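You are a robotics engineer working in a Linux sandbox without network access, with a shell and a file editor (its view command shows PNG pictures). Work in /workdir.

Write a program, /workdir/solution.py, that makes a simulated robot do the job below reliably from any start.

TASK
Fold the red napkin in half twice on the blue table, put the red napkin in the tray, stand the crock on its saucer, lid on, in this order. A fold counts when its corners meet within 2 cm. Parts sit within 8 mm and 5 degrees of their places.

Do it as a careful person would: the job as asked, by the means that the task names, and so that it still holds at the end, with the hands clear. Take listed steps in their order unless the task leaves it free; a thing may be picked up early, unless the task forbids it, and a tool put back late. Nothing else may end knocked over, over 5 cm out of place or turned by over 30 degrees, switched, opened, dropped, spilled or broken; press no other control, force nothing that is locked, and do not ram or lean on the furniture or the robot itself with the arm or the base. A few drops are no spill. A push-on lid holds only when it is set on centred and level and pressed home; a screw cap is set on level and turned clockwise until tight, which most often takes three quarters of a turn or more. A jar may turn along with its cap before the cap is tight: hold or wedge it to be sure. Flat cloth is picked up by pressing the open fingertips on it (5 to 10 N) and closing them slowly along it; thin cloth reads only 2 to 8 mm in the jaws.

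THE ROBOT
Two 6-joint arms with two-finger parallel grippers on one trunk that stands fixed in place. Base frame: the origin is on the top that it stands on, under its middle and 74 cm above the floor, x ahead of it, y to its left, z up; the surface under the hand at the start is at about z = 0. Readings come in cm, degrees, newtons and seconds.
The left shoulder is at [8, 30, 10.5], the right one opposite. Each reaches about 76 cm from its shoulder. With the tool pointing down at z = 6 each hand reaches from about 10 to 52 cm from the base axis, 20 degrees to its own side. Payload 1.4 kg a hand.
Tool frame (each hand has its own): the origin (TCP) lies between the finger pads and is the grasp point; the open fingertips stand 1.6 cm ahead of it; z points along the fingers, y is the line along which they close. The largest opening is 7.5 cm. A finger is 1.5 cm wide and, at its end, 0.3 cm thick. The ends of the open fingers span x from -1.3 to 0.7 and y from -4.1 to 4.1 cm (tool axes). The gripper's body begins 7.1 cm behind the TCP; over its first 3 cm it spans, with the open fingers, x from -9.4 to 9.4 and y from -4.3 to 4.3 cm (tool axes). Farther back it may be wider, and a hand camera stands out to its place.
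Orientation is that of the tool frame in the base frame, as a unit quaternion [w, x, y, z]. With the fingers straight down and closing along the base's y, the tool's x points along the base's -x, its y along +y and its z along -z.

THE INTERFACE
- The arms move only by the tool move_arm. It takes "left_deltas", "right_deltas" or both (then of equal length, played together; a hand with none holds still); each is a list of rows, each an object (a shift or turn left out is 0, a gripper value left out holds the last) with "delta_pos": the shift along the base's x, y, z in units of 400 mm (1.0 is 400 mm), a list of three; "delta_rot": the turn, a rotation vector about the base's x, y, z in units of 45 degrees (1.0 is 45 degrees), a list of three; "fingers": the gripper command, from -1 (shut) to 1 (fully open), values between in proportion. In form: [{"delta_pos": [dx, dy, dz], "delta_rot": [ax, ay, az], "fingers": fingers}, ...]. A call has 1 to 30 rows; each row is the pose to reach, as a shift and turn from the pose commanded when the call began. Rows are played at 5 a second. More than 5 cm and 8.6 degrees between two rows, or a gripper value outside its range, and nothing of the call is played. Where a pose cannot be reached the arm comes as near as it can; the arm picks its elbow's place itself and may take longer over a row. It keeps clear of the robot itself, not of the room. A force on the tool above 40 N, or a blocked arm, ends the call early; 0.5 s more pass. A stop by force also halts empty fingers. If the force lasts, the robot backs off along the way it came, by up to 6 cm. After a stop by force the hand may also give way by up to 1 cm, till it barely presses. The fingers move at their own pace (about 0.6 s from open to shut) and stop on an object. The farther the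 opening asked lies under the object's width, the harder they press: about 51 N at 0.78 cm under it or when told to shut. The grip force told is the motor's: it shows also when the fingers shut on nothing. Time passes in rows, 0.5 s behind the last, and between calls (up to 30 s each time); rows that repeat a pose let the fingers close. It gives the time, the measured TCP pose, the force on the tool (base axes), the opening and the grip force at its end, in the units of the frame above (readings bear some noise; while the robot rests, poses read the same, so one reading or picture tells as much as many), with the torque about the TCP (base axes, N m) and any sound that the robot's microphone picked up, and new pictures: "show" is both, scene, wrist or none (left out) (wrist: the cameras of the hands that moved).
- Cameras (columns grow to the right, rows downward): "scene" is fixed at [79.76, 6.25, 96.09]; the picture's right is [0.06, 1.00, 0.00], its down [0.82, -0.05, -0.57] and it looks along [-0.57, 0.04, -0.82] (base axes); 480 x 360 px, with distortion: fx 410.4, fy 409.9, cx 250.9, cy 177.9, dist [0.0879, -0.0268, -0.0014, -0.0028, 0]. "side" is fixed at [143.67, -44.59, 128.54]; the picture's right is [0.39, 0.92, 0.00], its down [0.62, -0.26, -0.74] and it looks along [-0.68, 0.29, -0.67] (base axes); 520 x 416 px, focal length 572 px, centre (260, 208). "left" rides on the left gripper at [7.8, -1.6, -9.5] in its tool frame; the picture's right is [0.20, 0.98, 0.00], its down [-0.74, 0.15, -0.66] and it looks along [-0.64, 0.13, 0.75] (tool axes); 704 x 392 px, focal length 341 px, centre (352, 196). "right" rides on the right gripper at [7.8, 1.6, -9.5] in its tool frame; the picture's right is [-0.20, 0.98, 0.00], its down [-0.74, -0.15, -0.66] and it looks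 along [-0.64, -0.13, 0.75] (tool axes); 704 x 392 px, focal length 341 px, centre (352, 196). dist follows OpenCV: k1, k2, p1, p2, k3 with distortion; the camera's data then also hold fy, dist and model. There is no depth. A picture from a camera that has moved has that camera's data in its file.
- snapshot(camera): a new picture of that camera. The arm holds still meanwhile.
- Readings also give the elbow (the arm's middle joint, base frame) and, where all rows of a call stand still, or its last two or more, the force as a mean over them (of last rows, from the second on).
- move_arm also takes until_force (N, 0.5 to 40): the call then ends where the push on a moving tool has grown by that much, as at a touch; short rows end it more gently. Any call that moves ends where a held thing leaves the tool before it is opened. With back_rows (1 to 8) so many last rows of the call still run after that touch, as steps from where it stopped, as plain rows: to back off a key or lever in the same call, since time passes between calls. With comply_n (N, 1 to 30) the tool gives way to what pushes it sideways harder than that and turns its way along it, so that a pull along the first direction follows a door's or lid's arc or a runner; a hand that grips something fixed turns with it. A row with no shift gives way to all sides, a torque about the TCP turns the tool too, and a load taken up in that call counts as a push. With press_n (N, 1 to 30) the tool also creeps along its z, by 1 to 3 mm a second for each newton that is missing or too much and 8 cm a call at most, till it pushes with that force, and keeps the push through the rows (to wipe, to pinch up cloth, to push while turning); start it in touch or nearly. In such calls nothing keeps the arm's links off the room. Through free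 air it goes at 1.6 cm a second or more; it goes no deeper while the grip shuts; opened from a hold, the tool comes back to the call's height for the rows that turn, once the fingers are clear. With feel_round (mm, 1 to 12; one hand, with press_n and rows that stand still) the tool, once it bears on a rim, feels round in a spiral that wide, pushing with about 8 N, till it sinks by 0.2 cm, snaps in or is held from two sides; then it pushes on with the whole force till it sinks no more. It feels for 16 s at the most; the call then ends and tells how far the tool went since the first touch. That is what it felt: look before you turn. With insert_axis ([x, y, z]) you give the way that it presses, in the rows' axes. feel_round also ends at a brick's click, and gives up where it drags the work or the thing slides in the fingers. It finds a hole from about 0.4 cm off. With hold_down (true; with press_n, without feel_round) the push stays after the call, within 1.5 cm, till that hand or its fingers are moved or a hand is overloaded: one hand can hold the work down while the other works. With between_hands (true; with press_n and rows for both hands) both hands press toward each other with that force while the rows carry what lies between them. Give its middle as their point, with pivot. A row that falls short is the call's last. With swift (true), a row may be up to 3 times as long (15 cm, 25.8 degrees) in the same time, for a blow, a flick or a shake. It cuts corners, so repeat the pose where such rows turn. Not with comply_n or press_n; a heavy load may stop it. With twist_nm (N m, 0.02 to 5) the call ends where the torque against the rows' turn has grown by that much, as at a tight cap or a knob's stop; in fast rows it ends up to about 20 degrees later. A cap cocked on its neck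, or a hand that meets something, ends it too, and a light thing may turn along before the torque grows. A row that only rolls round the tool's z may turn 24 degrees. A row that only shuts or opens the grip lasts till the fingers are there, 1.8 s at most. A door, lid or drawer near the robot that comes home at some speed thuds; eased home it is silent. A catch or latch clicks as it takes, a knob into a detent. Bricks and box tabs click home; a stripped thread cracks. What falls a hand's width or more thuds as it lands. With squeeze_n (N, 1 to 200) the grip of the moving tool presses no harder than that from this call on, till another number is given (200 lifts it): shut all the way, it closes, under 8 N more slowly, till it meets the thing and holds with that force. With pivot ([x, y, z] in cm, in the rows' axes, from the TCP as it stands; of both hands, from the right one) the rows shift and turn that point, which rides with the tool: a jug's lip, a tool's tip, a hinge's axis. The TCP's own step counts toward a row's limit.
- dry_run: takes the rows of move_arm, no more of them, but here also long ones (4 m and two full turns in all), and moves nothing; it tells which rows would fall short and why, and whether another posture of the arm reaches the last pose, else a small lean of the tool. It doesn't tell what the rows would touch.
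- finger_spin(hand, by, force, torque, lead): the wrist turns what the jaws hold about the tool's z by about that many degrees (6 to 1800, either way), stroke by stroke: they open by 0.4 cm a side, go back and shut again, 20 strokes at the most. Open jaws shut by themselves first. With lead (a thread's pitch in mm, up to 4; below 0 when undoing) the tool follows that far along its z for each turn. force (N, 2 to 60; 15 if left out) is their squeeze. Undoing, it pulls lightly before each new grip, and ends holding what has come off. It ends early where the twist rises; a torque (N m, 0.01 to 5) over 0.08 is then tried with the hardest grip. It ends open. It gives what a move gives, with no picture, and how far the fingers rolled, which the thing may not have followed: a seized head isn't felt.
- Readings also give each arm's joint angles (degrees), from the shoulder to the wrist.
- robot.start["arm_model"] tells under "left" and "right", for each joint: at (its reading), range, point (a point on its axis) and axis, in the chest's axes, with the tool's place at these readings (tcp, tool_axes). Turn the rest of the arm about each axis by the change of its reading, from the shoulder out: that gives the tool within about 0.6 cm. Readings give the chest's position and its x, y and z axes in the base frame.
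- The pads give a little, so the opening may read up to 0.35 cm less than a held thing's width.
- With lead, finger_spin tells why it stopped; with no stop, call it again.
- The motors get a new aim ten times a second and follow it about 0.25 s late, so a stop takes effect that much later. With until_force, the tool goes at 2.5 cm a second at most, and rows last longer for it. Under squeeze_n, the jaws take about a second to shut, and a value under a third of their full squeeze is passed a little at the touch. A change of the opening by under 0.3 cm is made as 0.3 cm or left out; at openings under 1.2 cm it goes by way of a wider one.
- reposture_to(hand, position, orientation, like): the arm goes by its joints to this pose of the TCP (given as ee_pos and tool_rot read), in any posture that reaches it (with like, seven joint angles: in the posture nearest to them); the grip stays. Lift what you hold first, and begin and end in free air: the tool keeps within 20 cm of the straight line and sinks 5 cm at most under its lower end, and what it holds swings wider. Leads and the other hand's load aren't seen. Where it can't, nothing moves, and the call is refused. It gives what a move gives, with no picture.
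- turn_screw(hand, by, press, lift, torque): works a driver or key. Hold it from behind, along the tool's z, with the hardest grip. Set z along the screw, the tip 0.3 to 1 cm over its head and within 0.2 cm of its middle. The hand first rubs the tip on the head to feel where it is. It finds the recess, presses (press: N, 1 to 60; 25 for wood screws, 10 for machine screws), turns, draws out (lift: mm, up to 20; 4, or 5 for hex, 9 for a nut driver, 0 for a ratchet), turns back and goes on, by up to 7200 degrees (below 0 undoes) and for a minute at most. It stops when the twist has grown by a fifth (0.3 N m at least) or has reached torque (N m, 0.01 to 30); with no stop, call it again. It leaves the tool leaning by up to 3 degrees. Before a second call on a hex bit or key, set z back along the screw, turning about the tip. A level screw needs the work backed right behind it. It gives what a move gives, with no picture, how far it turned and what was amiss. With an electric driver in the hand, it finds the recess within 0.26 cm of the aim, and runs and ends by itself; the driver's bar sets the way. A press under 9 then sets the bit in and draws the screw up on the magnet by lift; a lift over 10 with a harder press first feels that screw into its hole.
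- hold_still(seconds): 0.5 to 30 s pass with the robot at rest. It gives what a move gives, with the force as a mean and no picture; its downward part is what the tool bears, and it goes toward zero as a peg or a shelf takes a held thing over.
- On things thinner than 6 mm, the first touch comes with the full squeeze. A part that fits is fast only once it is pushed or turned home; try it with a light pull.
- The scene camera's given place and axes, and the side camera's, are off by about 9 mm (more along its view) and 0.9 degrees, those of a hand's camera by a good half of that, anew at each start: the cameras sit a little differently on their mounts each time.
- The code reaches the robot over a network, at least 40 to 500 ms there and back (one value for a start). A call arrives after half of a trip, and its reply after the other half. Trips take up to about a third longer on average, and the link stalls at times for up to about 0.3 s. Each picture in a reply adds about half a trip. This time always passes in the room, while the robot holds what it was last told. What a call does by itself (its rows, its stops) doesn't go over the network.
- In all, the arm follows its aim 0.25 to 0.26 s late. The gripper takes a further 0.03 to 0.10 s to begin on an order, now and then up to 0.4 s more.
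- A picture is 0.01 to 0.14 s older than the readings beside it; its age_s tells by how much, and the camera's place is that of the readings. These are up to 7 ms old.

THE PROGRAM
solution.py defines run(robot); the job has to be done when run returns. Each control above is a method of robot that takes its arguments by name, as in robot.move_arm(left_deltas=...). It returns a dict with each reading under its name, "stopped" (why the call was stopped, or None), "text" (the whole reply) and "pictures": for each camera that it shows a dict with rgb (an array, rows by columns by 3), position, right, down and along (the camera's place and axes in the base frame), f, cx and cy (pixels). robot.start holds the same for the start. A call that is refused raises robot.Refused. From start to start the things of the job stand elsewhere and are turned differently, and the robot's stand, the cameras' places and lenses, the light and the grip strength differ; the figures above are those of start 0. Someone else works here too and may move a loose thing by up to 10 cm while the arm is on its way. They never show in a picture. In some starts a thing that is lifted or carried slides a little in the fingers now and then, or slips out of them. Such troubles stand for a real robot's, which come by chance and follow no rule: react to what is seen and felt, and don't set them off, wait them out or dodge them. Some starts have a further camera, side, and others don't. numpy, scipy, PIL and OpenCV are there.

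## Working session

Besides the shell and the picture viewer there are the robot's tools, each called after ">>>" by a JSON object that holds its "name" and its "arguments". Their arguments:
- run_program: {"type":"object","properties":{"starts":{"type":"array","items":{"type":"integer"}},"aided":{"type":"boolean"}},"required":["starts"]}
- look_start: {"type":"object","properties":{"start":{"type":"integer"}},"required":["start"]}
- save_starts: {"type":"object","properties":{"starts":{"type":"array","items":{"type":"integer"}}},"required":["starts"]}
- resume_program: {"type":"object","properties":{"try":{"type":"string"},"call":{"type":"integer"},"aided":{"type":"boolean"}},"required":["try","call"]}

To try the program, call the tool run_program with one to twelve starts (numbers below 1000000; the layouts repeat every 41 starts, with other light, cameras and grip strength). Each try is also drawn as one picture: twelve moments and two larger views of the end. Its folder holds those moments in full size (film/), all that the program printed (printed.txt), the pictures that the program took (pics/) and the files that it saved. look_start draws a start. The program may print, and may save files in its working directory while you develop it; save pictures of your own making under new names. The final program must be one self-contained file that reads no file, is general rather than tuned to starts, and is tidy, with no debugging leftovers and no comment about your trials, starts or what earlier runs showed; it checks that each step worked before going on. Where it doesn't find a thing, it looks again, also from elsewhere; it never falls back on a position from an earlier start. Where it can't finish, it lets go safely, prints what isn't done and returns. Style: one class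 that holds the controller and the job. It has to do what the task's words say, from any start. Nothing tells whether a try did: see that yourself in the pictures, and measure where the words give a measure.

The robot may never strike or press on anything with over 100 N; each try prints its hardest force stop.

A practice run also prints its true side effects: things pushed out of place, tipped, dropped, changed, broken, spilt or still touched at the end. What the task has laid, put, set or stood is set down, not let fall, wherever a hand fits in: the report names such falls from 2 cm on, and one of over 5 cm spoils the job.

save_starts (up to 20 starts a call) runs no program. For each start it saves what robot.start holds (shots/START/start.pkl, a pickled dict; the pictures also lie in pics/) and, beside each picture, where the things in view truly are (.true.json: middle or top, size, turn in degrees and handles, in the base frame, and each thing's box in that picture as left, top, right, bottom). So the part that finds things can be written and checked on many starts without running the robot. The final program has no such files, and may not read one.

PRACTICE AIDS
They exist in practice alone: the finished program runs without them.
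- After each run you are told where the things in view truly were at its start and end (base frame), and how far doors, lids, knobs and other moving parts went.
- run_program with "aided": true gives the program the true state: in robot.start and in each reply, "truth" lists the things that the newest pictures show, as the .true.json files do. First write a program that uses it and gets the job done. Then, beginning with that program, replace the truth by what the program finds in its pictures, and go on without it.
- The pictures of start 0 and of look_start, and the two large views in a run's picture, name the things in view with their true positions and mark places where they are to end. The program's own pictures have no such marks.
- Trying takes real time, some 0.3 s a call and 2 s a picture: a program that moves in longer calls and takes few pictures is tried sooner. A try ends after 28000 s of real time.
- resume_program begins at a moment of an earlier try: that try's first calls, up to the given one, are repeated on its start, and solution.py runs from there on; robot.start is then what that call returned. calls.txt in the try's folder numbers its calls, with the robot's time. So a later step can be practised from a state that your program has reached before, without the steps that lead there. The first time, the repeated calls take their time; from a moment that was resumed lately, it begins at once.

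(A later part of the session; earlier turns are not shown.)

```bash
cd /workdir; cat dev/p5_spread.py
```

```text
    # ------------------------------------------------------------ room on the table

    def clearance(self, xy, things=STUFF):
        """Level distance from points to the nearest of these things or part of the robot's stand."""
        gaps = [distance_to(n, self.places[n], xy) for n in things] + [np.linalg.norm(xy, axis=-1) - 6]
        for hand in HANDS:
            local = np.abs(xy - BASE[hand]) - (4.5, 10)
            gaps.append(np.linalg.norm(np.maximum(local, 0), axis=-1) + np.minimum(local.max(-1), 0))
        return np.min(gaps, axis=0)

    def crockery(self):
        """The crock and the lid as balls."""
        return np.array([[*self.places["crock"][:2], 2, 6.5], [*self.places["lid"][:2], 0, 4.5]])

    def room(self, things):
        """The coarse map's points, and their distance from these things and the table's edge."""
        xy = plane(MAP_ORIGIN, MAP_STEP, MAP_SHAPE, 0)[..., :2]
        room = np.minimum(self.clearance(xy, things), self.inside + 1.5)
        return xy, np.where((self.inside > -1) & (xy[..., 0] > 0), room, -50).astype(np.float32)

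    def margin(self, xy):
        """How far the outermost of these points lies inside the table's edge."""
        return sample(self.inside, (np.reshape(xy, (-1, 2)) - MAP_ORIGIN)[:, ::-1] / MAP_STEP + 0.5, -1).min()

    def best_zone(self, things):
        """Merit, middle and turn of the best square among these things on which to lay the napkin out."""
        xy, room = self.room(things)
        grid = (np.indices((91, 91)) - 45.0).transpose(1, 2, 0) * MAP_STEP
        best = (-np.inf,)
        for angle in range(-50, 51, 5):
            axes = turn(UP, angle)[:2, :2]
            score = cv2.erode(room, (np.abs(grid @ axes).max(2) <= SIDE / 2).astype(np.uint8))
            score = np.minimum(score, 4) + 2 * np.minimum(score, 0)
            for hand, side in zip(HANDS, (1, -1)):
                near, far = (np.linalg.norm(xy + axes @ (u, 14 * side) - BASE[hand], axis=2) for u in (-14, 14))
                score = score - 0.1 * np.maximum(far - 46, 0) - 0.7 * np.maximum(np.maximum(near, far) - 57, 0)
                score = score - 0.25 * np.maximum(18 - near, 0)
                arm = xy + axes @ (-14, 14 * side) - BASE[hand]
                along = np.clip(-(arm @ BASE[hand]) / (arm ** 2).sum(2).clip(1), 0, 1)
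                score = score - 0.4 * np.maximum(16 - np.linalg.norm(BASE[hand] + along[..., None] * arm, axis=2), 0)
            best = max(best, (score.max() - abs(angle) / 15, *xy[np.unravel_index(score.argmax(), score.shape)], angle))
        return best

    def plan_zone(self):
        """Choose that square; the things that have to make way for it."""
        options = []
        for movable in ((), ("lid",), ("crock",), ("lid", "crock")):
            merit, *zone = self.best_zone([n for n in STUFF if n not in movable])
            options.append((merit - 4 * len(movable), zone, movable))
            if max(options)[0] > 3 - 4 * max(1, len(movable)):
                break
        merit, zone, movable = max(options)
        self.middle, self.axes = vec(*zone[:2], 0), turn(UP, zone[2])
        self.near = min(HANDS, key=lambda h: np.linalg.norm(self.middle[:2] - BASE[h]))
        self.far = OTHER[self.near]
        return movable

    def at(self, ahead, aside, z, hand):
        """A point given from the middle of that square; aside counts toward this hand's side."""
        return self.middle + self.axes @ vec(ahead, aside if hand == "left" else -aside, z)

    # ------------------------------------------------------------ handling cloth

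    def hidden(self, camera):
        """Balls of the arms that stand between a camera and the table."""
        return [ball for h in HANDS for ball in body(h, self.angles(h) + self.errors[h][:6])[:6 if h == camera else None]
                if h != camera or ball[2] < 15]

    def map_napkin(self, hands, guess, matters=None, sharp=3.2):
        """Picture the napkin, which should lie about a ring of points, till its outline is known where it matters."""
        points = plane(guess.mean(0)[:2] - CELL * CELLS / 2, CELL, (CELLS, CELLS), guess[0, 2])
        evidence = np.zeros((2, CELLS, CELLS))
        used = {h: [] for h in hands}
        wanted = guess
        for k in range(4):
            hand = min(hands, key=lambda h: np.linalg.norm(wanted.mean(0)[:2] - BASE[h]) + 12 * len(used[h]))
            used[hand].append(self.lookout(hand, wanted, 0.0, used[hand]))
            views = self.visit({hand: used[hand][-1]}, 0.0)
            if not k:
                views.append(self.look("scene"))
                self.watch(views[-1])
            for view in views:
                evidence = np.maximum(evidence, cloth_evidence(view, points, self.hidden(view["name"])))
            mask = silhouette(*evidence)
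            if mask.sum() * CELL ** 2 > 30:
                edge = cv2.morphologyEx(mask, cv2.MORPH_GRADIENT, np.ones((7, 7), np.uint8)) > 0
                wanted = points[edge & (evidence.max(0) < sharp)]
                wanted = wanted[matters(wanted[:, :2])] if matters else wanted
                if len(wanted) < 40:
                    break
        if mask.sum() * CELL ** 2 <= 30:
            raise Unfinished("the napkin is not to be seen")
        self.places["napkin"] = points[mask > 0].mean(0)
        return shape_of(points[..., :2], mask)

    def stance(self, hand, point, across, opening, other=None, askew=90, roll=0, overhang=-0.3, slant=(0, 0)):
        """The tool's turn for a pinch at a point, closing as nearly along a direction as it can; or None."""
        others = body(OTHER[hand], self.aimed(OTHER[hand]) if other is None else other)
        options = []
        for step in range(0, 360, 10):
            yaw, off = heading(across) + 90 + step, abs(wrap(step, 180))
            fingers = point + np.outer((-1, 1), turn(UP, yaw)[:2, 1]) * opening / 2
            rim = distance_to("tray", self.places["tray"], fingers)
            room = min(self.clearance(fingers, RIMS).min() - 1, self.margin(fingers) + overhang, max(rim.min() - 0.9, -rim.max() - 1.8))
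            cost = off / 20 + abs(wrap(yaw - heading(point - BASE[hand]) - roll)) / 100 + 3 * max(0, 1.0 - room)
            if off <= askew and room > 0.3:
                options += [(cost + abs(lean - turn(UP, yaw)[:2, 0] @ slant) / 15, yaw, lean) for lean in range(-30, 41, 5)]
        for cost, yaw, lean in sorted(options):
            R = tool(yaw, lean)
            low, high = (self.exactly(hand, vec(*point, z) - 1.6 * R[:, 2], R) for z in (-1, 4))
            if low is not None and high is not None and gap(low, others) > APART and gap(low[6:-1], self.crockery()) > 0.5:
                return R
        return None

    def edge_grip(self, hand, edge, way, opening, layers=1, **options):
        """The grip with one finger on the cloth and one on the table beside its edge; or None."""
        point = edge + opening / 4 * way
        R = self.stance(hand, point, way, opening, **options)
        return None if R is None else Grip(point, dipped(R, -6.5 * (layers + 2 * math.hypot(*R[:2, 2])) / opening * way), way)

    def both(self, grip):
        """Grips for the two hands at once, by a function of a hand and the other's posture; or None."""
        grips, other = {}, REST[self.near]
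        for hand in (self.far, self.near):
            grips[hand] = grip(hand, other)
            if grips[hand] is None:
                return None
            other = self.command(hand, vec(*grips[hand].point, 1.5), grips[hand].turn)
        return grips

    def nudge(self, shifts, step=2.5, **options):
        """Shift the hands' aims, keeping what settle() has made up for."""
        ways = {}
        for hand, shift in shifts.items():
            p, R = self.true(hand, self.aimed(hand))
            ways[hand] = [(p + shift, R)]
        return self.glide(ways, step=step, **options)

    def tip(self, hand):
        p, R = self.pose(hand)
        return p + 1.6 * R[:, 2]

    def level(self, xy):
        """Height of what lies under a point: the table or the tray's floor."""
        return 0.6 if distance_to("tray", self.places["tray"], xy[:2]) < 0 else 0.0

    def press(self, grips, opening, within=0.3):
        """Set the fingertips down at each hand's point and turn, and press; how far they were sent below the touch."""
        # A leaning finger touches with its edge and slides ahead; the arm gives, which raises the finger farther from its base.
        touch = {h: vec(*(xy - 1.5 * R[:2, 2]), self.level(xy) + 0.5 * abs(R[2, 0])) for h, (xy, R, _) in grips.items()}
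        turns = {h: dipped(R, 1.1 * unit(xy - BASE[h])) for h, (xy, R, _) in grips.items()}
        above = lambda z: {h: (touch[h] + z * UP - 1.6 * R[:, 2], R) for h, R in turns.items()}
        self.swing({h: self.command(h, *self.within_reach(h, *pose)) for h, pose in above(9).items()}, {h: opening for h in grips})
        self.glide({h: [pose] for h, pose in above(2.5).items()}, step=3.0)
        self.settle(above(2.5), within, tries=2)
        if any(np.linalg.norm((self.tip(h) - touch[h])[:2]) > 1.2 for h in grips):
            self.nudge({h: 7 * UP for h in grips})
            raise Unfinished("a hand did not get to the napkin")
        depth = {h: 0.3 + 0.024 * np.linalg.norm(grip.point - BASE[h]) for h, grip in grips.items()}
        self.nudge({h: (touch[h][2] - depth[h] - self.tip(h)[2]) * UP for h in grips}, step=0.8)
        more = {h: min(0.7, (10 - self.state[h + "_force"][2]) / 8) for h in grips if self.state[h + "_force"][2] < 7}
        if more:
            self.nudge({h: -d * UP for h, d in more.items()})
        return {h: d + more.get(h, 0) for h, d in depth.items()}

    def slide(self, grips, widths, share=0.5):
        """Take the pressed fingers through these openings while the one farther into the cloth stays; where that one is."""
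        tracks, spots = {}, {}
        for hand, grip in grips.items():
            p, R = self.true(hand, self.aimed(hand))
            inner = R[:, 1] * np.sign(R[:2, 1] @ grip.way) * (1, 1, 0)
            spots[hand] = self.tip(hand) + self.jaws[hand] / 2 * inner
            q, tracks[hand] = self.aimed(hand), []
            for width in widths:
                ahead = self.posture(hand, p + share * (self.jaws[hand] - width) * inner, R)
                q = q if ahead is None or np.abs(ahead - q).max() > 6.5 else ahead
                tracks[hand].append(q)
        self.play(tracks, {h: widths for h in grips})
        return spots

    def pinch(self, grips, opening, within=0.3):
        """Press the open fingertips on the cloth, shut them slowly and lift a little; where the cloth was taken."""
        depth = self.press(grips, opening, within)
        self.holding.update(grips)
        spots = self.slide(grips, np.r_[np.linspace(opening, 1.3, math.ceil((opening - 1.3) / 1.1) + 1)[1:], 0, 0, 0])
        self.nudge({h: vec(*grip.way, 2.5 + depth[h]) for h, grip in grips.items()})
        return spots

    def holds(self, hand):
        return self.jaws[hand] == 0 and self.width(hand) > 0.04

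    def let_go(self, hands, opening=4.0):
        """Open, draw the fingers back and make sure that no cloth has stayed on them."""
        low = {h: self.pose(h) for h in hands}
        ways = {h: [(p - 4 * R[:, 2] + z * UP, R) for z in (0, 5)] for h, (p, R) in low.items()}
        self.holding.difference_update(hands)
        for attempt in range(4):
            self.hold({h: opening for h in hands})
            self.glide({h: [self.within_reach(h, *pose) for pose in ways[h]] for h in hands}, step=3.0)
            self.hold({h: 0 for h in hands})
            hands = [h for h in hands if self.holds(h)]
            if not hands:
                return
            self.glide({h: [(low[h][0] + UP, low[h][1])] for h in hands}, step=3.0)
            opening = (1.5, 7.5, 4.0, 4.0)[attempt]
        raise Unfinished("the napkin clings to a finger")

    def carry(self, ways, step=4.0, rest=0):
        """Take the fingertips that hold the napkin through these points, each with the tool's turn if the arm reaches so."""
        poses = {h: [] for h in ways}
        for stop in zip(*ways.values()):
            shift = self.leeway([(h, p - 1.6 * R[:, 2], R) for h, (p, R) in zip(ways, stop)])
            for hand, (p, R) in zip(ways, stop):
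                R = self.true(hand, self.command(hand, p + shift - 1.6 * R[:, 2], R))[1]
                poses[hand].append((p + shift - 1.6 * R[:, 2], R))
        self.glide(poses, step=step, rest=rest)
        if self.state["stopped"] or not all(map(self.holds, ways)):
            raise Unfinished("the napkin slipped out of the fingers")

    def radial(self, hand, p, lean=15):
        return tool(heading(p[:2] - BASE[hand]), lean)

    def put_down(self):
        """Lower whatever the hands may still hold of the napkin onto the table, and clear them."""
        hands = sorted(self.holding)
        idle = [h for h in HANDS if h not in hands]
        if idle:
            self.nudge({h: max(0.1, 10 - self.tip(h)[2]) * UP for h in idle})
            self.rest(*idle)
        if hands:
            if max(self.tip(h)[2] for h in hands) > 7:
                ends = {h: self.at(-5, 11, 3, h) for h in hands}
                self.glide({h: [(p + 1.6 * UP, self.radial(h, p))] for h, p in ends.items()})
            self.let_go(hands)

    # ------------------------------------------------------------ laying the napkin out

    def take(self, hand, shape, merit, inset=0.0, **options):
        """Pinch the napkin at, or so far inside, the best tip of its outline that can be got at; where it is held."""
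        for opening, layers in ((4.0, 1), (5.0, 1.8), (6.0, 2.5), (4.5, 0.7)):
            score = merit(shape.rim) + 6 * pointed(shape)
            for _ in range(12):
                tip = shape.rim[score.argmax()]
                way = inward(shape, tip)
                grip = self.edge_grip(hand, tip + inset * way, way, opening, 0 if inset else layers, **options)
                if grip:
                    break
                score[np.linalg.norm(shape.rim - tip, axis=1) < 3] -= 100
            else:
                break
            spot = self.pinch({hand: grip}, opening)[hand]
            if self.width(hand) > 0.11:
                return spot
            self.let_go([hand])
            shape = self.map_napkin([hand], ring(tip, 8, 0.3), lambda xy: np.linalg.norm(xy - tip, axis=1) < 9)
        raise Unfinished("the napkin could not be pinched")

    def stretch(self, middle, turns, span):
        """Draw the hands apart until the cloth between them is taut; the span at which it is."""
        while True:
            self.carry({h: [(middle + self.axes[:, 1] * side * span / 2, turns[h])] for h, side in zip(HANDS, (1, -1))}, rest=1)
            got = (self.tip("left") - self.tip("right")) @ self.axes[:, 1]
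            if span - got > 2.5 or span > 39.5:
                return got
            span += 4.5

    def lay_out(self, square=False):
        """Lift the napkin with both hands and lay it on the table toward the robot.

        If they hold two neighbouring corners squarely, the tools turn with the cloth, so that its edge stays straight.
        """
        def pair(ahead, z, span):
            edge = max(12, span / 2)
            return {self.far: self.at(ahead, edge, z, self.far), self.near: self.at(ahead, edge - span, z, self.far)}

        def turns(slope):
            if not square:
                return {h: self.radial(h, self.at(-5, 12, 0, h)) for h in HANDS}
            down, across = turn(self.axes[:, 1], slope) @ self.axes[:, 0], {h: self.middle - self.at(0, 1, 0, h) for h in HANDS}
            return {h: aligned(sense[h] * (across[h] - down), -UP) for h in HANDS}

        def through(*stops, **options):
            self.carry({h: [(pair(ahead, z, span)[h], turns(slope)[h]) for ahead, z, slope in stops] for h in HANDS}, **options)
        tips = {h: self.tip(h) for h in HANDS}
        sense = {h: np.sign(self.pose(h)[1][:, 0] @ (tips[OTHER[h]] - tips[h])) for h in HANDS}
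        span = np.linalg.norm((tips["left"] - tips["right"])[:2])
        raised = pair(4, 33, span - 2)
        self.carry({h: [(vec(*(0.96 * tips[h] + 0.04 * tips[OTHER[h]])[:2], 16), self.pose(h)[1]), (raised[h], turns(90)[h])]
                    for h in HANDS})
        span = self.stretch(sum(raised.values()) / 2, turns(90), span + 2) + 0.3
        deep, low = (29, 1.5) if span < 33 else (25, 3.5)
        first, last = deep - 5, -13.5
        while np.linalg.norm(pair(first, 0, span)[self.far][:2] - BASE[self.far]) > 71:
            first -= 1
        last += max(0, self.leeway([(h, p + 1.6 * UP, turns(0)[h]) for h, p in pair(last, low, span).items()])[0])
        through((first, deep + 3, 90), rest=3)
        # Unless it is to stay, the far side is drawn in further, to where it is easily pinched.
        rise = 0 if square else 2 * max(0, last + deep - 11)
        through((first - 3, deep - 1, 80), (last + 9, 8 + rise / 2, 40), (last, low + rise, 0), (last, low, 0), step=3.0)

    def lift_heap(self, hand, shape):
        """Take the napkin by a part that sticks out or, if it is folded, by its top layer, and let it hang."""
        def merit(rim):
            cramped = 3 * np.maximum(4 - np.abs(self.clearance(rim)), 0)
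            reach = np.linalg.norm(rim - BASE[hand], axis=1)
            return np.linalg.norm(rim - rim.mean(0), axis=1) - cramped - np.maximum(np.abs(reach - 36) - 16, 0)
        self.rest(OTHER[hand])
        loose, self.loose = self.loose, None
        if loose is None:
            here = self.take(hand, shape, merit)
        else:
            here = self.take(hand, shape, lambda rim: -np.linalg.norm(rim - loose, axis=1), inset=2.8)
        self.carry({hand: [(vec(*(0.8 * here + 0.2 * self.middle)[:2], 30), self.radial(hand, here))]})

    def draw_out(self, shape):
        """Let the heap hang from one hand and trail it on the table; the other hand takes the corner that hung lowest."""
        near, far = self.near, self.far
        if np.linalg.norm(shape.rim - BASE[near], axis=1).min() > 50:
            self.lift_heap(far, shape)
            self.carry({far: [(p, self.radial(far, self.middle)) for p in (self.at(0, 12, 42, far), self.at(0, -3, 4, far))]})
            self.let_go([far])
            self.rest(far)
            shape = self.map_napkin([near], ring(self.middle, 12, 0.3))
        self.lift_heap(near, shape)
        top, end = self.at(2, 24, 40, far), self.at(-4, -20, 9, far)
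        self.carry({near: [(p, self.radial(near, top)) for p in (self.at(2, 10, 45, far), top)]}, rest=3)
        self.carry({near: [(end, tool(0.6 * heading(top - end) + 0.4 * heading(end[:2] - BASE[near]), 25))]})
        way = unit((top - end)[:2])
        shape = self.map_napkin([far], ring(self.at(0, 5, 0, far), 9, 0.3), lambda xy: (xy - end[:2]) @ way > 12)
        self.take(far, shape, lambda rim: rim @ way)

    def take_next(self, shape, way):
        """With the free hand take the corner, one side's length from the held one, that lies farthest along a way."""
        held = self.tip(self.far)[:2]

        def merit(rim):
            return rim @ way - 3 * np.maximum(np.abs(np.linalg.norm(rim - held, axis=1) - 26.5) - 5, 0)
        self.take(self.near, shape, merit)

    def side_corners(self, shape, ks):
        """The tips of the outline at two corners, if they are a side's length apart with straight cloth between; else None."""
        box = corners(shape, self.axes[:, 0])
        a, b = box[list(ks)]
        along = unit(a - b)
        edge = shape.rim[np.abs((shape.rim - a) @ (-along[1], along[0])) < 8]
        if abs(np.linalg.norm(a - b) - SIDE) < 2.5 and blunt(shape, (a, b)).max() < 2.8 and ragged(edge, box) < 2 and shape.area > 550:
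            return {"left": nearest(shape.rim, a), "right": nearest(shape.rim, b)}
        return None

    def open_out(self):
        """Lay the napkin out from both hands, going from corner to corner till it hangs by one of its sides."""
        ahead = self.axes[:2, 0]
        for again in (True, True, True, False):
            self.lay_out()
            self.let_go([self.near])
            held = self.tip(self.far)[:2]
            shape = self.map_napkin([self.near], ring(self.at(6, 0, 0, self.far), 15, 0.3), lambda xy: (xy - held) @ ahead > 10)
            if not again or self.side_corners(shape, FAR):
                break
            self.take_next(shape, ahead)
        self.let_go([self.far])

    def side_grips(self, shape, tips):
        """Grips on two neighbouring corners, rolled so that the tools can turn with the cloth; or None."""
        return self.both(lambda h, other: self.edge_grip(h, tips[h], inward(shape, tips[h]), self.OPENING,
                                                         other=other, askew=50, roll=self.roll(h)))

    def roll(self, hand):
        return math.copysign(90, (self.at(0, 14, 0, hand)[:2] - BASE[hand]) @ self.axes[:2, 1])

    def take_side(self, grips):
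        """Take two neighbouring corners, one with each hand; where they are held."""
        spots = self.pinch(grips, self.OPENING, within=0.2)
        for hand in [h for h in HANDS if self.width(h) <= 0.11]:
            self.let_go([hand])
            point = grips[hand].point
            shape = self.map_napkin([hand], ring(point, 8, 0.3), lambda xy: np.linalg.norm(xy - point, axis=1) < 9)
            spots[hand] = self.take(hand, shape, lambda rim: -np.linalg.norm(rim - point, axis=1), roll=self.roll(hand))
        return spots

    def stroke(self, grips):
        """One finger of each hand holds the cloth down while the other slides out toward its edge."""
        self.rest(*[h for h in HANDS if h not in grips])
        depth = self.press(grips, 1.3)
        self.slide(grips, np.linspace(1.3, 7.0, 6)[1:], share=0.65)
        self.nudge({h: (6 + depth[h]) * UP for h in grips})

    def smooth(self, box, ks):
        """Stroke these corners flat, two at once if the hands reach."""
        def grip(hand, k, other):
            corner = box[k] + 0.7 * diagonal(box, k)
            for angle in (0, 20, -20, 40, -40):
                way = turn(UP, angle)[:2, :2] @ diagonal(box, k)
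                R = self.stance(hand, corner + 0.5 * way, way, 6.0, other, askew=10, overhang=9)
                if R is not None and self.margin(corner + 3.3 * way) > 0.8:
                    return Grip(corner + 3.5 * way, dipped(R, 1.8 * way), way)
            return None
        grips = len(ks) == 2 and self.both(lambda h, other: grip(h, ks[HANDS.index(h)], other))
        if grips:
            return self.stroke(grips)
        for k in ks:
            for hand in sorted(HANDS, key=lambda h: abs(np.linalg.norm(box[k] - BASE[h]) - 36)):
                found = grip(hand, k, REST[OTHER[hand]])
                if found:
                    self.stroke({hand: found})
                    break

    def lies_flat(self, shape, box):
        return np.abs(sides(box) - SIDE).max() < 1.5 and blunt(shape, box).max() < 2.6 and ragged(shape.rim, box) < 1.6

    def spread(self):
        """Lay the napkin out flat; the grips for its first fold."""
        guess, order, strokes = ring(self.places["napkin"], 11, 0.3), [FAR, NEAR], 0
        for _ in range(16):
            shape = self.map_napkin(HANDS, guess)
            if self.disturbed:
                self.make_room()
                continue
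            box, guess = corners(shape, self.axes[:, 0]), ring(self.middle, 19, 0.3)
            halving = self.lies_flat(shape, box) and self.halving_grips(box)
            if halving:
                curled = blunt(shape, box) > (1.0, 1.4, 9)[strokes]
                if not curled.any():
                    return halving
                for ks in (FAR, NEAR):
                    self.smooth(box, [k for k in ks if curled[k]])
                strokes += 1
                continue
            strokes = 0
            tips = {ks: self.side_corners(shape, ks) for ks in order}
            grips = {ks: tips[ks] and self.side_grips(shape, tips[ks]) for ks in order}
            if any(grips.values()):
                order.sort(key=lambda ks: not grips[ks])
                self.take_side(grips[order[0]])
                self.lay_out(square=True)
                self.let_go(HANDS, 3.0)
                order.reverse()
                continue
            if shape.area > 650:
                across = unit((self.at(0, -1, 0, self.far) - self.middle)[:2])
                self.rest(self.near)
                self.take(self.far, shape, lambda rim: rim @ (0.5 * self.axes[:2, 0] - across))
                self.take_next(shape, across)
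            else:
                self.draw_out(shape)
            self.open_out()
            order = [FAR, NEAR]
        raise Unfinished("the napkin would not lie flat")
```

```bash
cd /workdir; cat dev/p1_geom.py dev/p3_cloth.py dev/p8_job.py dev/main.py
```

```text
import math
from collections import namedtuple

import cv2
import numpy as np
from scipy import ndimage, optimize, spatial
from scipy.spatial.transform import Rotation

HANDS = ("left", "right")
OTHER = {"left": "right", "right": "left"}
MIRROR = {"left": np.ones(6), "right": np.array([-1.0, 1, 1, 1, -1, -1])}
UP = np.array([0.0, 0.0, 1.0])
DOWN = np.diag([-1.0, 1.0, -1.0])
BASE = {"left": np.array([6.0, 30.0]), "right": np.array([6.0, -30.0])}
# Balls that cover the gripper, its camera and its fingers (tool frame: x, y, z, radius).
GRIPPER = np.array([[-4.4, 0, -16.6, 5.5], [-4.4, 0, -10, 5.5], [3, 0, -12, 3], [9, 0, -11.5, 3],
                    [-2, 0, -4.5, 4.5], [0, 0, 0, 1.6]])
APART = 5.5  # least gap between the two arms
POLE = np.array([[0, 0, z, 5.0] for z in range(0, 80, 8)])


def vec(*a):
    return np.array(a, float)


def unit(v):
    v = np.asarray(v, float)
    return v / max(np.linalg.norm(v), 1e-9)


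def turn(axis, degrees):
    return Rotation.from_rotvec(unit(axis) * math.radians(degrees)).as_matrix()


def rotvec(R):
    return Rotation.from_matrix(R).as_rotvec(degrees=True)


def from_quat(q):
    return Rotation.from_quat([q[1], q[2], q[3], q[0]]).as_matrix()


def to_quat(R):
    q = Rotation.from_matrix(R).as_quat()
    return [float(q[3]), float(q[0]), float(q[1]), float(q[2])]


def heading(v):
    return math.degrees(math.atan2(v[1], v[0]))


def wrap(a, period=360.0):
    return (a + period / 2) % period - period / 2


def tool(yaw, lean=0.0, toward=None):
    """Tool frame turned by yaw about the vertical, its fingers leaning toward a heading."""
    toward = math.radians(yaw if toward is None else toward)
    return turn([math.sin(toward), -math.cos(toward), 0], lean) @ turn(UP, yaw) @ DOWN


def dipped(R, low):
    """The tool tilted so that its finger toward a level vector is the lower one, by as many degrees as that is long."""
    return turn(np.cross(UP, R[:, 1]), low[:2] @ R[:2, 1]) @ R


def aligned(x, z):
    """The tool frame with this x whose fingers point as nearly as can be along z."""
    x = unit(x)
    z = unit(z - (z @ x) * x)
    return np.column_stack([x, np.cross(z, x), z])


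def joints(hand, p, R):
    """Base, shoulder, elbow, wrist pitch, wrist yaw and roll angles of a tool pose; out of reach, the arm is straight."""
    x, z = R[:, 0], R[:, 2]
    w = p - 4.4 * x - 16.63 * z
    az = math.atan2(w[1] - BASE[hand][1], w[0] - BASE[hand][0])
    rad, lat = vec(math.cos(az), math.sin(az), 0), vec(-math.sin(az), math.cos(az), 0)
    pitch = math.atan2(z @ rad, z[2]) % (2 * math.pi)
    r = math.hypot(*(w[:2] - BASE[hand])) - 2.0 - 7.4 * math.sin(pitch)
    h = w[2] - 10.5 - 7.4 * math.cos(pitch)
    bend = math.acos(max(-1.0, min(1.0, (r * r + h * h - 26.4 ** 2 - 25.22 ** 2) / (2 * 26.4 * 25.22))))
    shoulder = math.atan2(r, h) - math.atan2(25.22 * math.sin(bend), 26.4 + 25.22 * math.cos(bend))
    elbow = bend + math.radians(13.76)
    x0 = math.cos(pitch) * rad - math.sin(pitch) * UP
    roll = math.atan2(x @ np.cross(z, x0), x @ x0)
    return np.degrees([az, shoulder, elbow, pitch - shoulder - elbow, math.asin(np.clip(z @ lat, -1, 1)), roll])


def forward(hand, q):
    """Tool pose at the angles that joints() gives."""
    az, shoulder, elbow, wrist, side, roll = np.radians(q)
    rad, lat = vec(math.cos(az), math.sin(az), 0), vec(-math.sin(az), math.cos(az), 0)
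    link = lambda a: math.sin(a) * rad + math.cos(a) * UP
    pitch = shoulder + elbow + wrist
    w = vec(*BASE[hand], 10.5) + 2 * rad + 26.4 * link(shoulder)
    w = w + 25.22 * link(shoulder + elbow - math.radians(13.76)) + 7.4 * link(pitch)
    z = math.cos(side) * link(pitch) + math.sin(side) * lat
    x0 = link(pitch + math.pi / 2)
    x = math.cos(roll) * x0 + math.sin(roll) * np.cross(z, x0)
    return w + 4.4 * x + 16.63 * z, np.column_stack([x, np.cross(z, x), z])


def slack(q):
    """Degrees between joint angles and their nearest limit."""
    return min(140 - abs(q[0]), q[1] + 35, 112 - q[1], q[2] - 30, 170 - q[2],
               87 - abs(q[3]), 85 - abs(q[4]), 117 - abs(q[5]))


def body(hand, q):
    """The arm as balls: rows of x, y, z and radius."""
    az, shoulder, elbow = np.radians(q[:3])
    rad = vec(math.cos(az), math.sin(az), 0)
    link = lambda a: math.sin(a) * rad + math.cos(a) * UP
    s = vec(*BASE[hand], 10.5) + 2 * rad
    e = s + 26.4 * link(shoulder)
    w = e + 25.22 * link(shoulder + elbow - math.radians(13.76))
    p, R = forward(hand, q)
    arm = [s, (s + e) / 2, e, (2 * e + w) / 3, (e + 2 * w) / 3, w]
    return np.vstack([np.c_[arm, np.full(6, 5.5)], np.c_[p + GRIPPER[:, :3] @ R.T, GRIPPER[:, 3]]])


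def gap(a, b):
    """Least distance between two sets of balls."""
    return (np.linalg.norm(a[:, None, :3] - b[None, :, :3], axis=2) - a[:, None, 3] - b[None, :, 3]).min()


def unhindered(hand, q):
    """Whether the arm, in this posture, keeps off its own base and the robot's pole."""
    balls = body(hand, q)
    return gap(balls[7:], np.vstack([balls[:2], [*BASE[hand], 4, 5]])) > 0.6 and gap(balls[2:], POLE) > 3.5


# ---------------------------------------------------------------- the napkin

SIDE = 31.4
CELL, CELLS = 0.25, 320  # the grid on which the napkin is mapped
FAR, NEAR = (0, 3), (1, 2)  # the left and the right corner of a side
Shape = namedtuple("Shape", "cells rim area")  # the napkin as it lies, seen from above
Grip = namedtuple("Grip", "point turn way")  # where and how the fingers are set down, and the way into the cloth


def table_top(views):
    """The coarse map of how far each point lies inside the blue table's edge."""
    votes = sum(overhead(v, ("table",), 0)[0] * (1 if v["name"] in HANDS else 0.2) for v in views)
    blue = cv2.morphologyEx((votes > 0.9).astype(np.uint8), cv2.MORPH_OPEN, np.ones((9, 9), np.uint8))
    count, labels, stats, _ = cv2.connectedComponentsWithStats(blue)
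    cells = np.argwhere(labels == 1 + stats[1:, cv2.CC_STAT_AREA].argmax())[:, ::-1]
    top = cv2.fillConvexPoly(np.zeros_like(blue), cv2.convexHull(cells.astype(np.int32)), 1)
    return cv2.distanceTransform(top, cv2.DIST_L2, 3) * MAP_STEP - 1


def distance_to(name, place, xy):
    """Level distance from points to a rigid thing; negative inside it."""
    if name in RIMS:
        return np.linalg.norm(xy - place[:2], axis=-1) - SIZES[name][0]
    local = np.abs((xy - place[:2]) @ turn(UP, place[2])[:2, :2]) - TRAY[0] - vec(1, -1) * place[3]
    return np.linalg.norm(np.maximum(local, 0), axis=-1) + np.minimum(local.max(-1), 0)


def cloth_evidence(view, points, hidden):
    """For a grid of points: how well the picture shows them, and whether as napkin or as bare table."""
    uv, depth = project(view, points)
    sight = view["at"] - points
    far = np.linalg.norm(sight, axis=2)
    t = sample(view["tints"], uv)
    seen = (sample(view["free"], uv) > 0) & (depth > 3) & (sight[..., 2] > 0.45 * far)
    for x, y, z, radius in hidden:
        along = np.clip(((vec(x, y, z) - points) * sight).sum(2) / far ** 2, 0, 1)
        seen &= np.linalg.norm(points + along[..., None] * sight - vec(x, y, z), axis=2) > radius
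    warmth = t[..., 0] - t[..., 1]
    red = (sample(view["is"]["red"], uv) > 0.5) & seen
    red = cv2.morphologyEx(red.astype(np.uint8), cv2.MORPH_OPEN, np.ones((2, 2), np.uint8))
    near_red = cv2.distanceTransform(1 - red, cv2.DIST_L2, 3) * CELL < 1.9
    cloth = seen & ((red > 0) | near_red & (warmth > 0.2) & (t[..., 1] > -0.36) & (t[..., 2] > -1.5))
    bare = seen & ~cloth & (t[..., 2] > -1.0)
    quality = view["f"] / far * (sight[..., 2] / far) ** 2
    return quality * cloth, quality * bare


def silhouette(cloth, bare):
    """Mask of the largest patch where the evidence speaks for the napkin."""
    square = np.ones((3, 3), np.uint8)
    mask = cv2.morphologyEx((cloth > bare).astype(np.uint8), cv2.MORPH_CLOSE, square)
    mask = cv2.morphologyEx(ndimage.binary_fill_holes(mask).astype(np.uint8), cv2.MORPH_OPEN, square)
    count, labels, stats, _ = cv2.connectedComponentsWithStats(cv2.dilate(mask, square))
    return mask * (labels == 1 + stats[1:, cv2.CC_STAT_AREA].argmax()) if count > 1 else mask


def shape_of(xy, mask):
    contours = cv2.findContours(mask, cv2.RETR_EXTERNAL, cv2.CHAIN_APPROX_NONE)[0]
    return Shape(xy[mask > 0], xy[0, 0] + CELL * np.vstack(contours)[:, 0, ::-1], mask.sum() * CELL ** 2)


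def pointed(shape):
    """How far each point of the outline juts out: 0 on a straight edge and 1 at a square corner."""
    around = spatial.cKDTree(shape.cells).query_ball_point(shape.rim, 4.0, return_length=True) * CELL ** 2
    return np.clip(2 - around / (4 * math.pi), 0, 1)


def inward(shape, point):
    """The way from a point of the outline into the cloth."""
    return unit(shape.cells[np.linalg.norm(shape.cells - point, axis=1) < 5].mean(0) - point)


def nearest(points, point):
    return points[np.linalg.norm(points - point, axis=1).argmin()]


def corners(shape, ahead):
    """Corners of the four straight sides that fit the outline: far left, near left, near right, far right."""
    rim = shape.rim
    box = cv2.boxPoints(cv2.minAreaRect(rim.astype(np.float32))).astype(float)
    for reach in (2.5, 1.2, 0.7):
        lines = []
        for a, b in zip(box, np.roll(box, -1, 0)):
            along = unit(b - a)
            s, off = (rim - a) @ along, (rim - a) @ (-along[1], along[0])
            used = (s > 1) & (s < np.linalg.norm(b - a) - 1) & (np.abs(off) < reach)
            if used.sum() > 12:
                fit = cv2.fitLine(rim[used].astype(np.float32), cv2.DIST_L1, 0, 0.01, 0.01)[:, 0].astype(float)
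                if abs(fit[:2] @ along) > 0.95:
                    along, a = fit[:2], fit[2:]
            normal = vec(-along[1], along[0])
            normal *= np.sign(normal @ (a - box.mean(0)))
            lines.append([*normal, normal @ a + CELL / 2])
        lines = np.array(lines)
        box = np.array([np.linalg.lstsq(lines[[k - 1, k], :2], lines[[k - 1, k], 2], rcond=None)[0] for k in range(4)])
    box = box[np.argsort([heading(c - box.mean(0)) for c in box])]
    return np.roll(box, -np.argmax([unit(box[k] - box[(k + 1) % 4]) @ ahead[:2] for k in range(4)]), 0)


def sides(box):
    """Lengths of the left, near, right and far side."""
    return np.linalg.norm(box - np.roll(box, -1, 0), axis=1)


def blunt(shape, box):
    """How far the cloth falls short of each corner."""
    return np.array([np.linalg.norm(nearest(shape.rim, c) - c) for c in box])


def ragged(rim, box):
    """How far points of the outline stray from the four sides."""
    polygon = box.astype(np.float32)
    return np.percentile([abs(cv2.pointPolygonTest(polygon, (float(x), float(y)), True)) for x, y in rim], 98)


def diagonal(box, k):
    """The way from a corner into the cloth."""
    return unit(unit(box[k - 1] - box[k]) + unit(box[(k + 1) % 4] - box[k]))


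def border(box):
    """Points along the four sides."""
    return np.linspace(box, np.roll(box, -1, 0), 8, endpoint=False).reshape(-1, 2)


def square_to(ends, way):
    """The direction of the side between two corners, and the one square to it that is nearest a way."""
    along = unit(ends[0] - ends[1])
    return np.array([along, unit(way - (way @ along) * along)])

    # ------------------------------------------------------------ the job

    def prepare(self):
        self.survey()
        self.make_room()

    def make_room(self):
        for name in self.plan_zone():
            self.make_way(name)
        self.disturbed = False

    def napkin(self, attempts=7):
        """Fold the napkin twice and put it in the tray; from the beginning again if a check fails."""
        for left in reversed(range(attempts)):
            try:
                return self.to_tray(self.fold_again(self.fold_once(self.spread())))
            except Unfinished:
                self.put_down()
                if not left:
                    raise
                self.search("napkin")

    def do(self):
        steps = [("finding the things", self.prepare),
                 ("folding the napkin and putting it in the tray", self.napkin),
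                 ("standing the crock on its saucer", lambda: self.stack("crock", "saucer", WELL)),
                 ("putting the lid on", lambda: self.stack("lid", "crock", SEAT))]
        try:
            while steps:
                steps[0][1]()
                steps.pop(0)
        except Unfinished as trouble:
            print(f"Stopped: {trouble}. Not done: {'; '.join(name for name, _ in steps)}.")
            self.put_down()
        self.swing(REST)


def run(robot):
    Job(robot).do()
```

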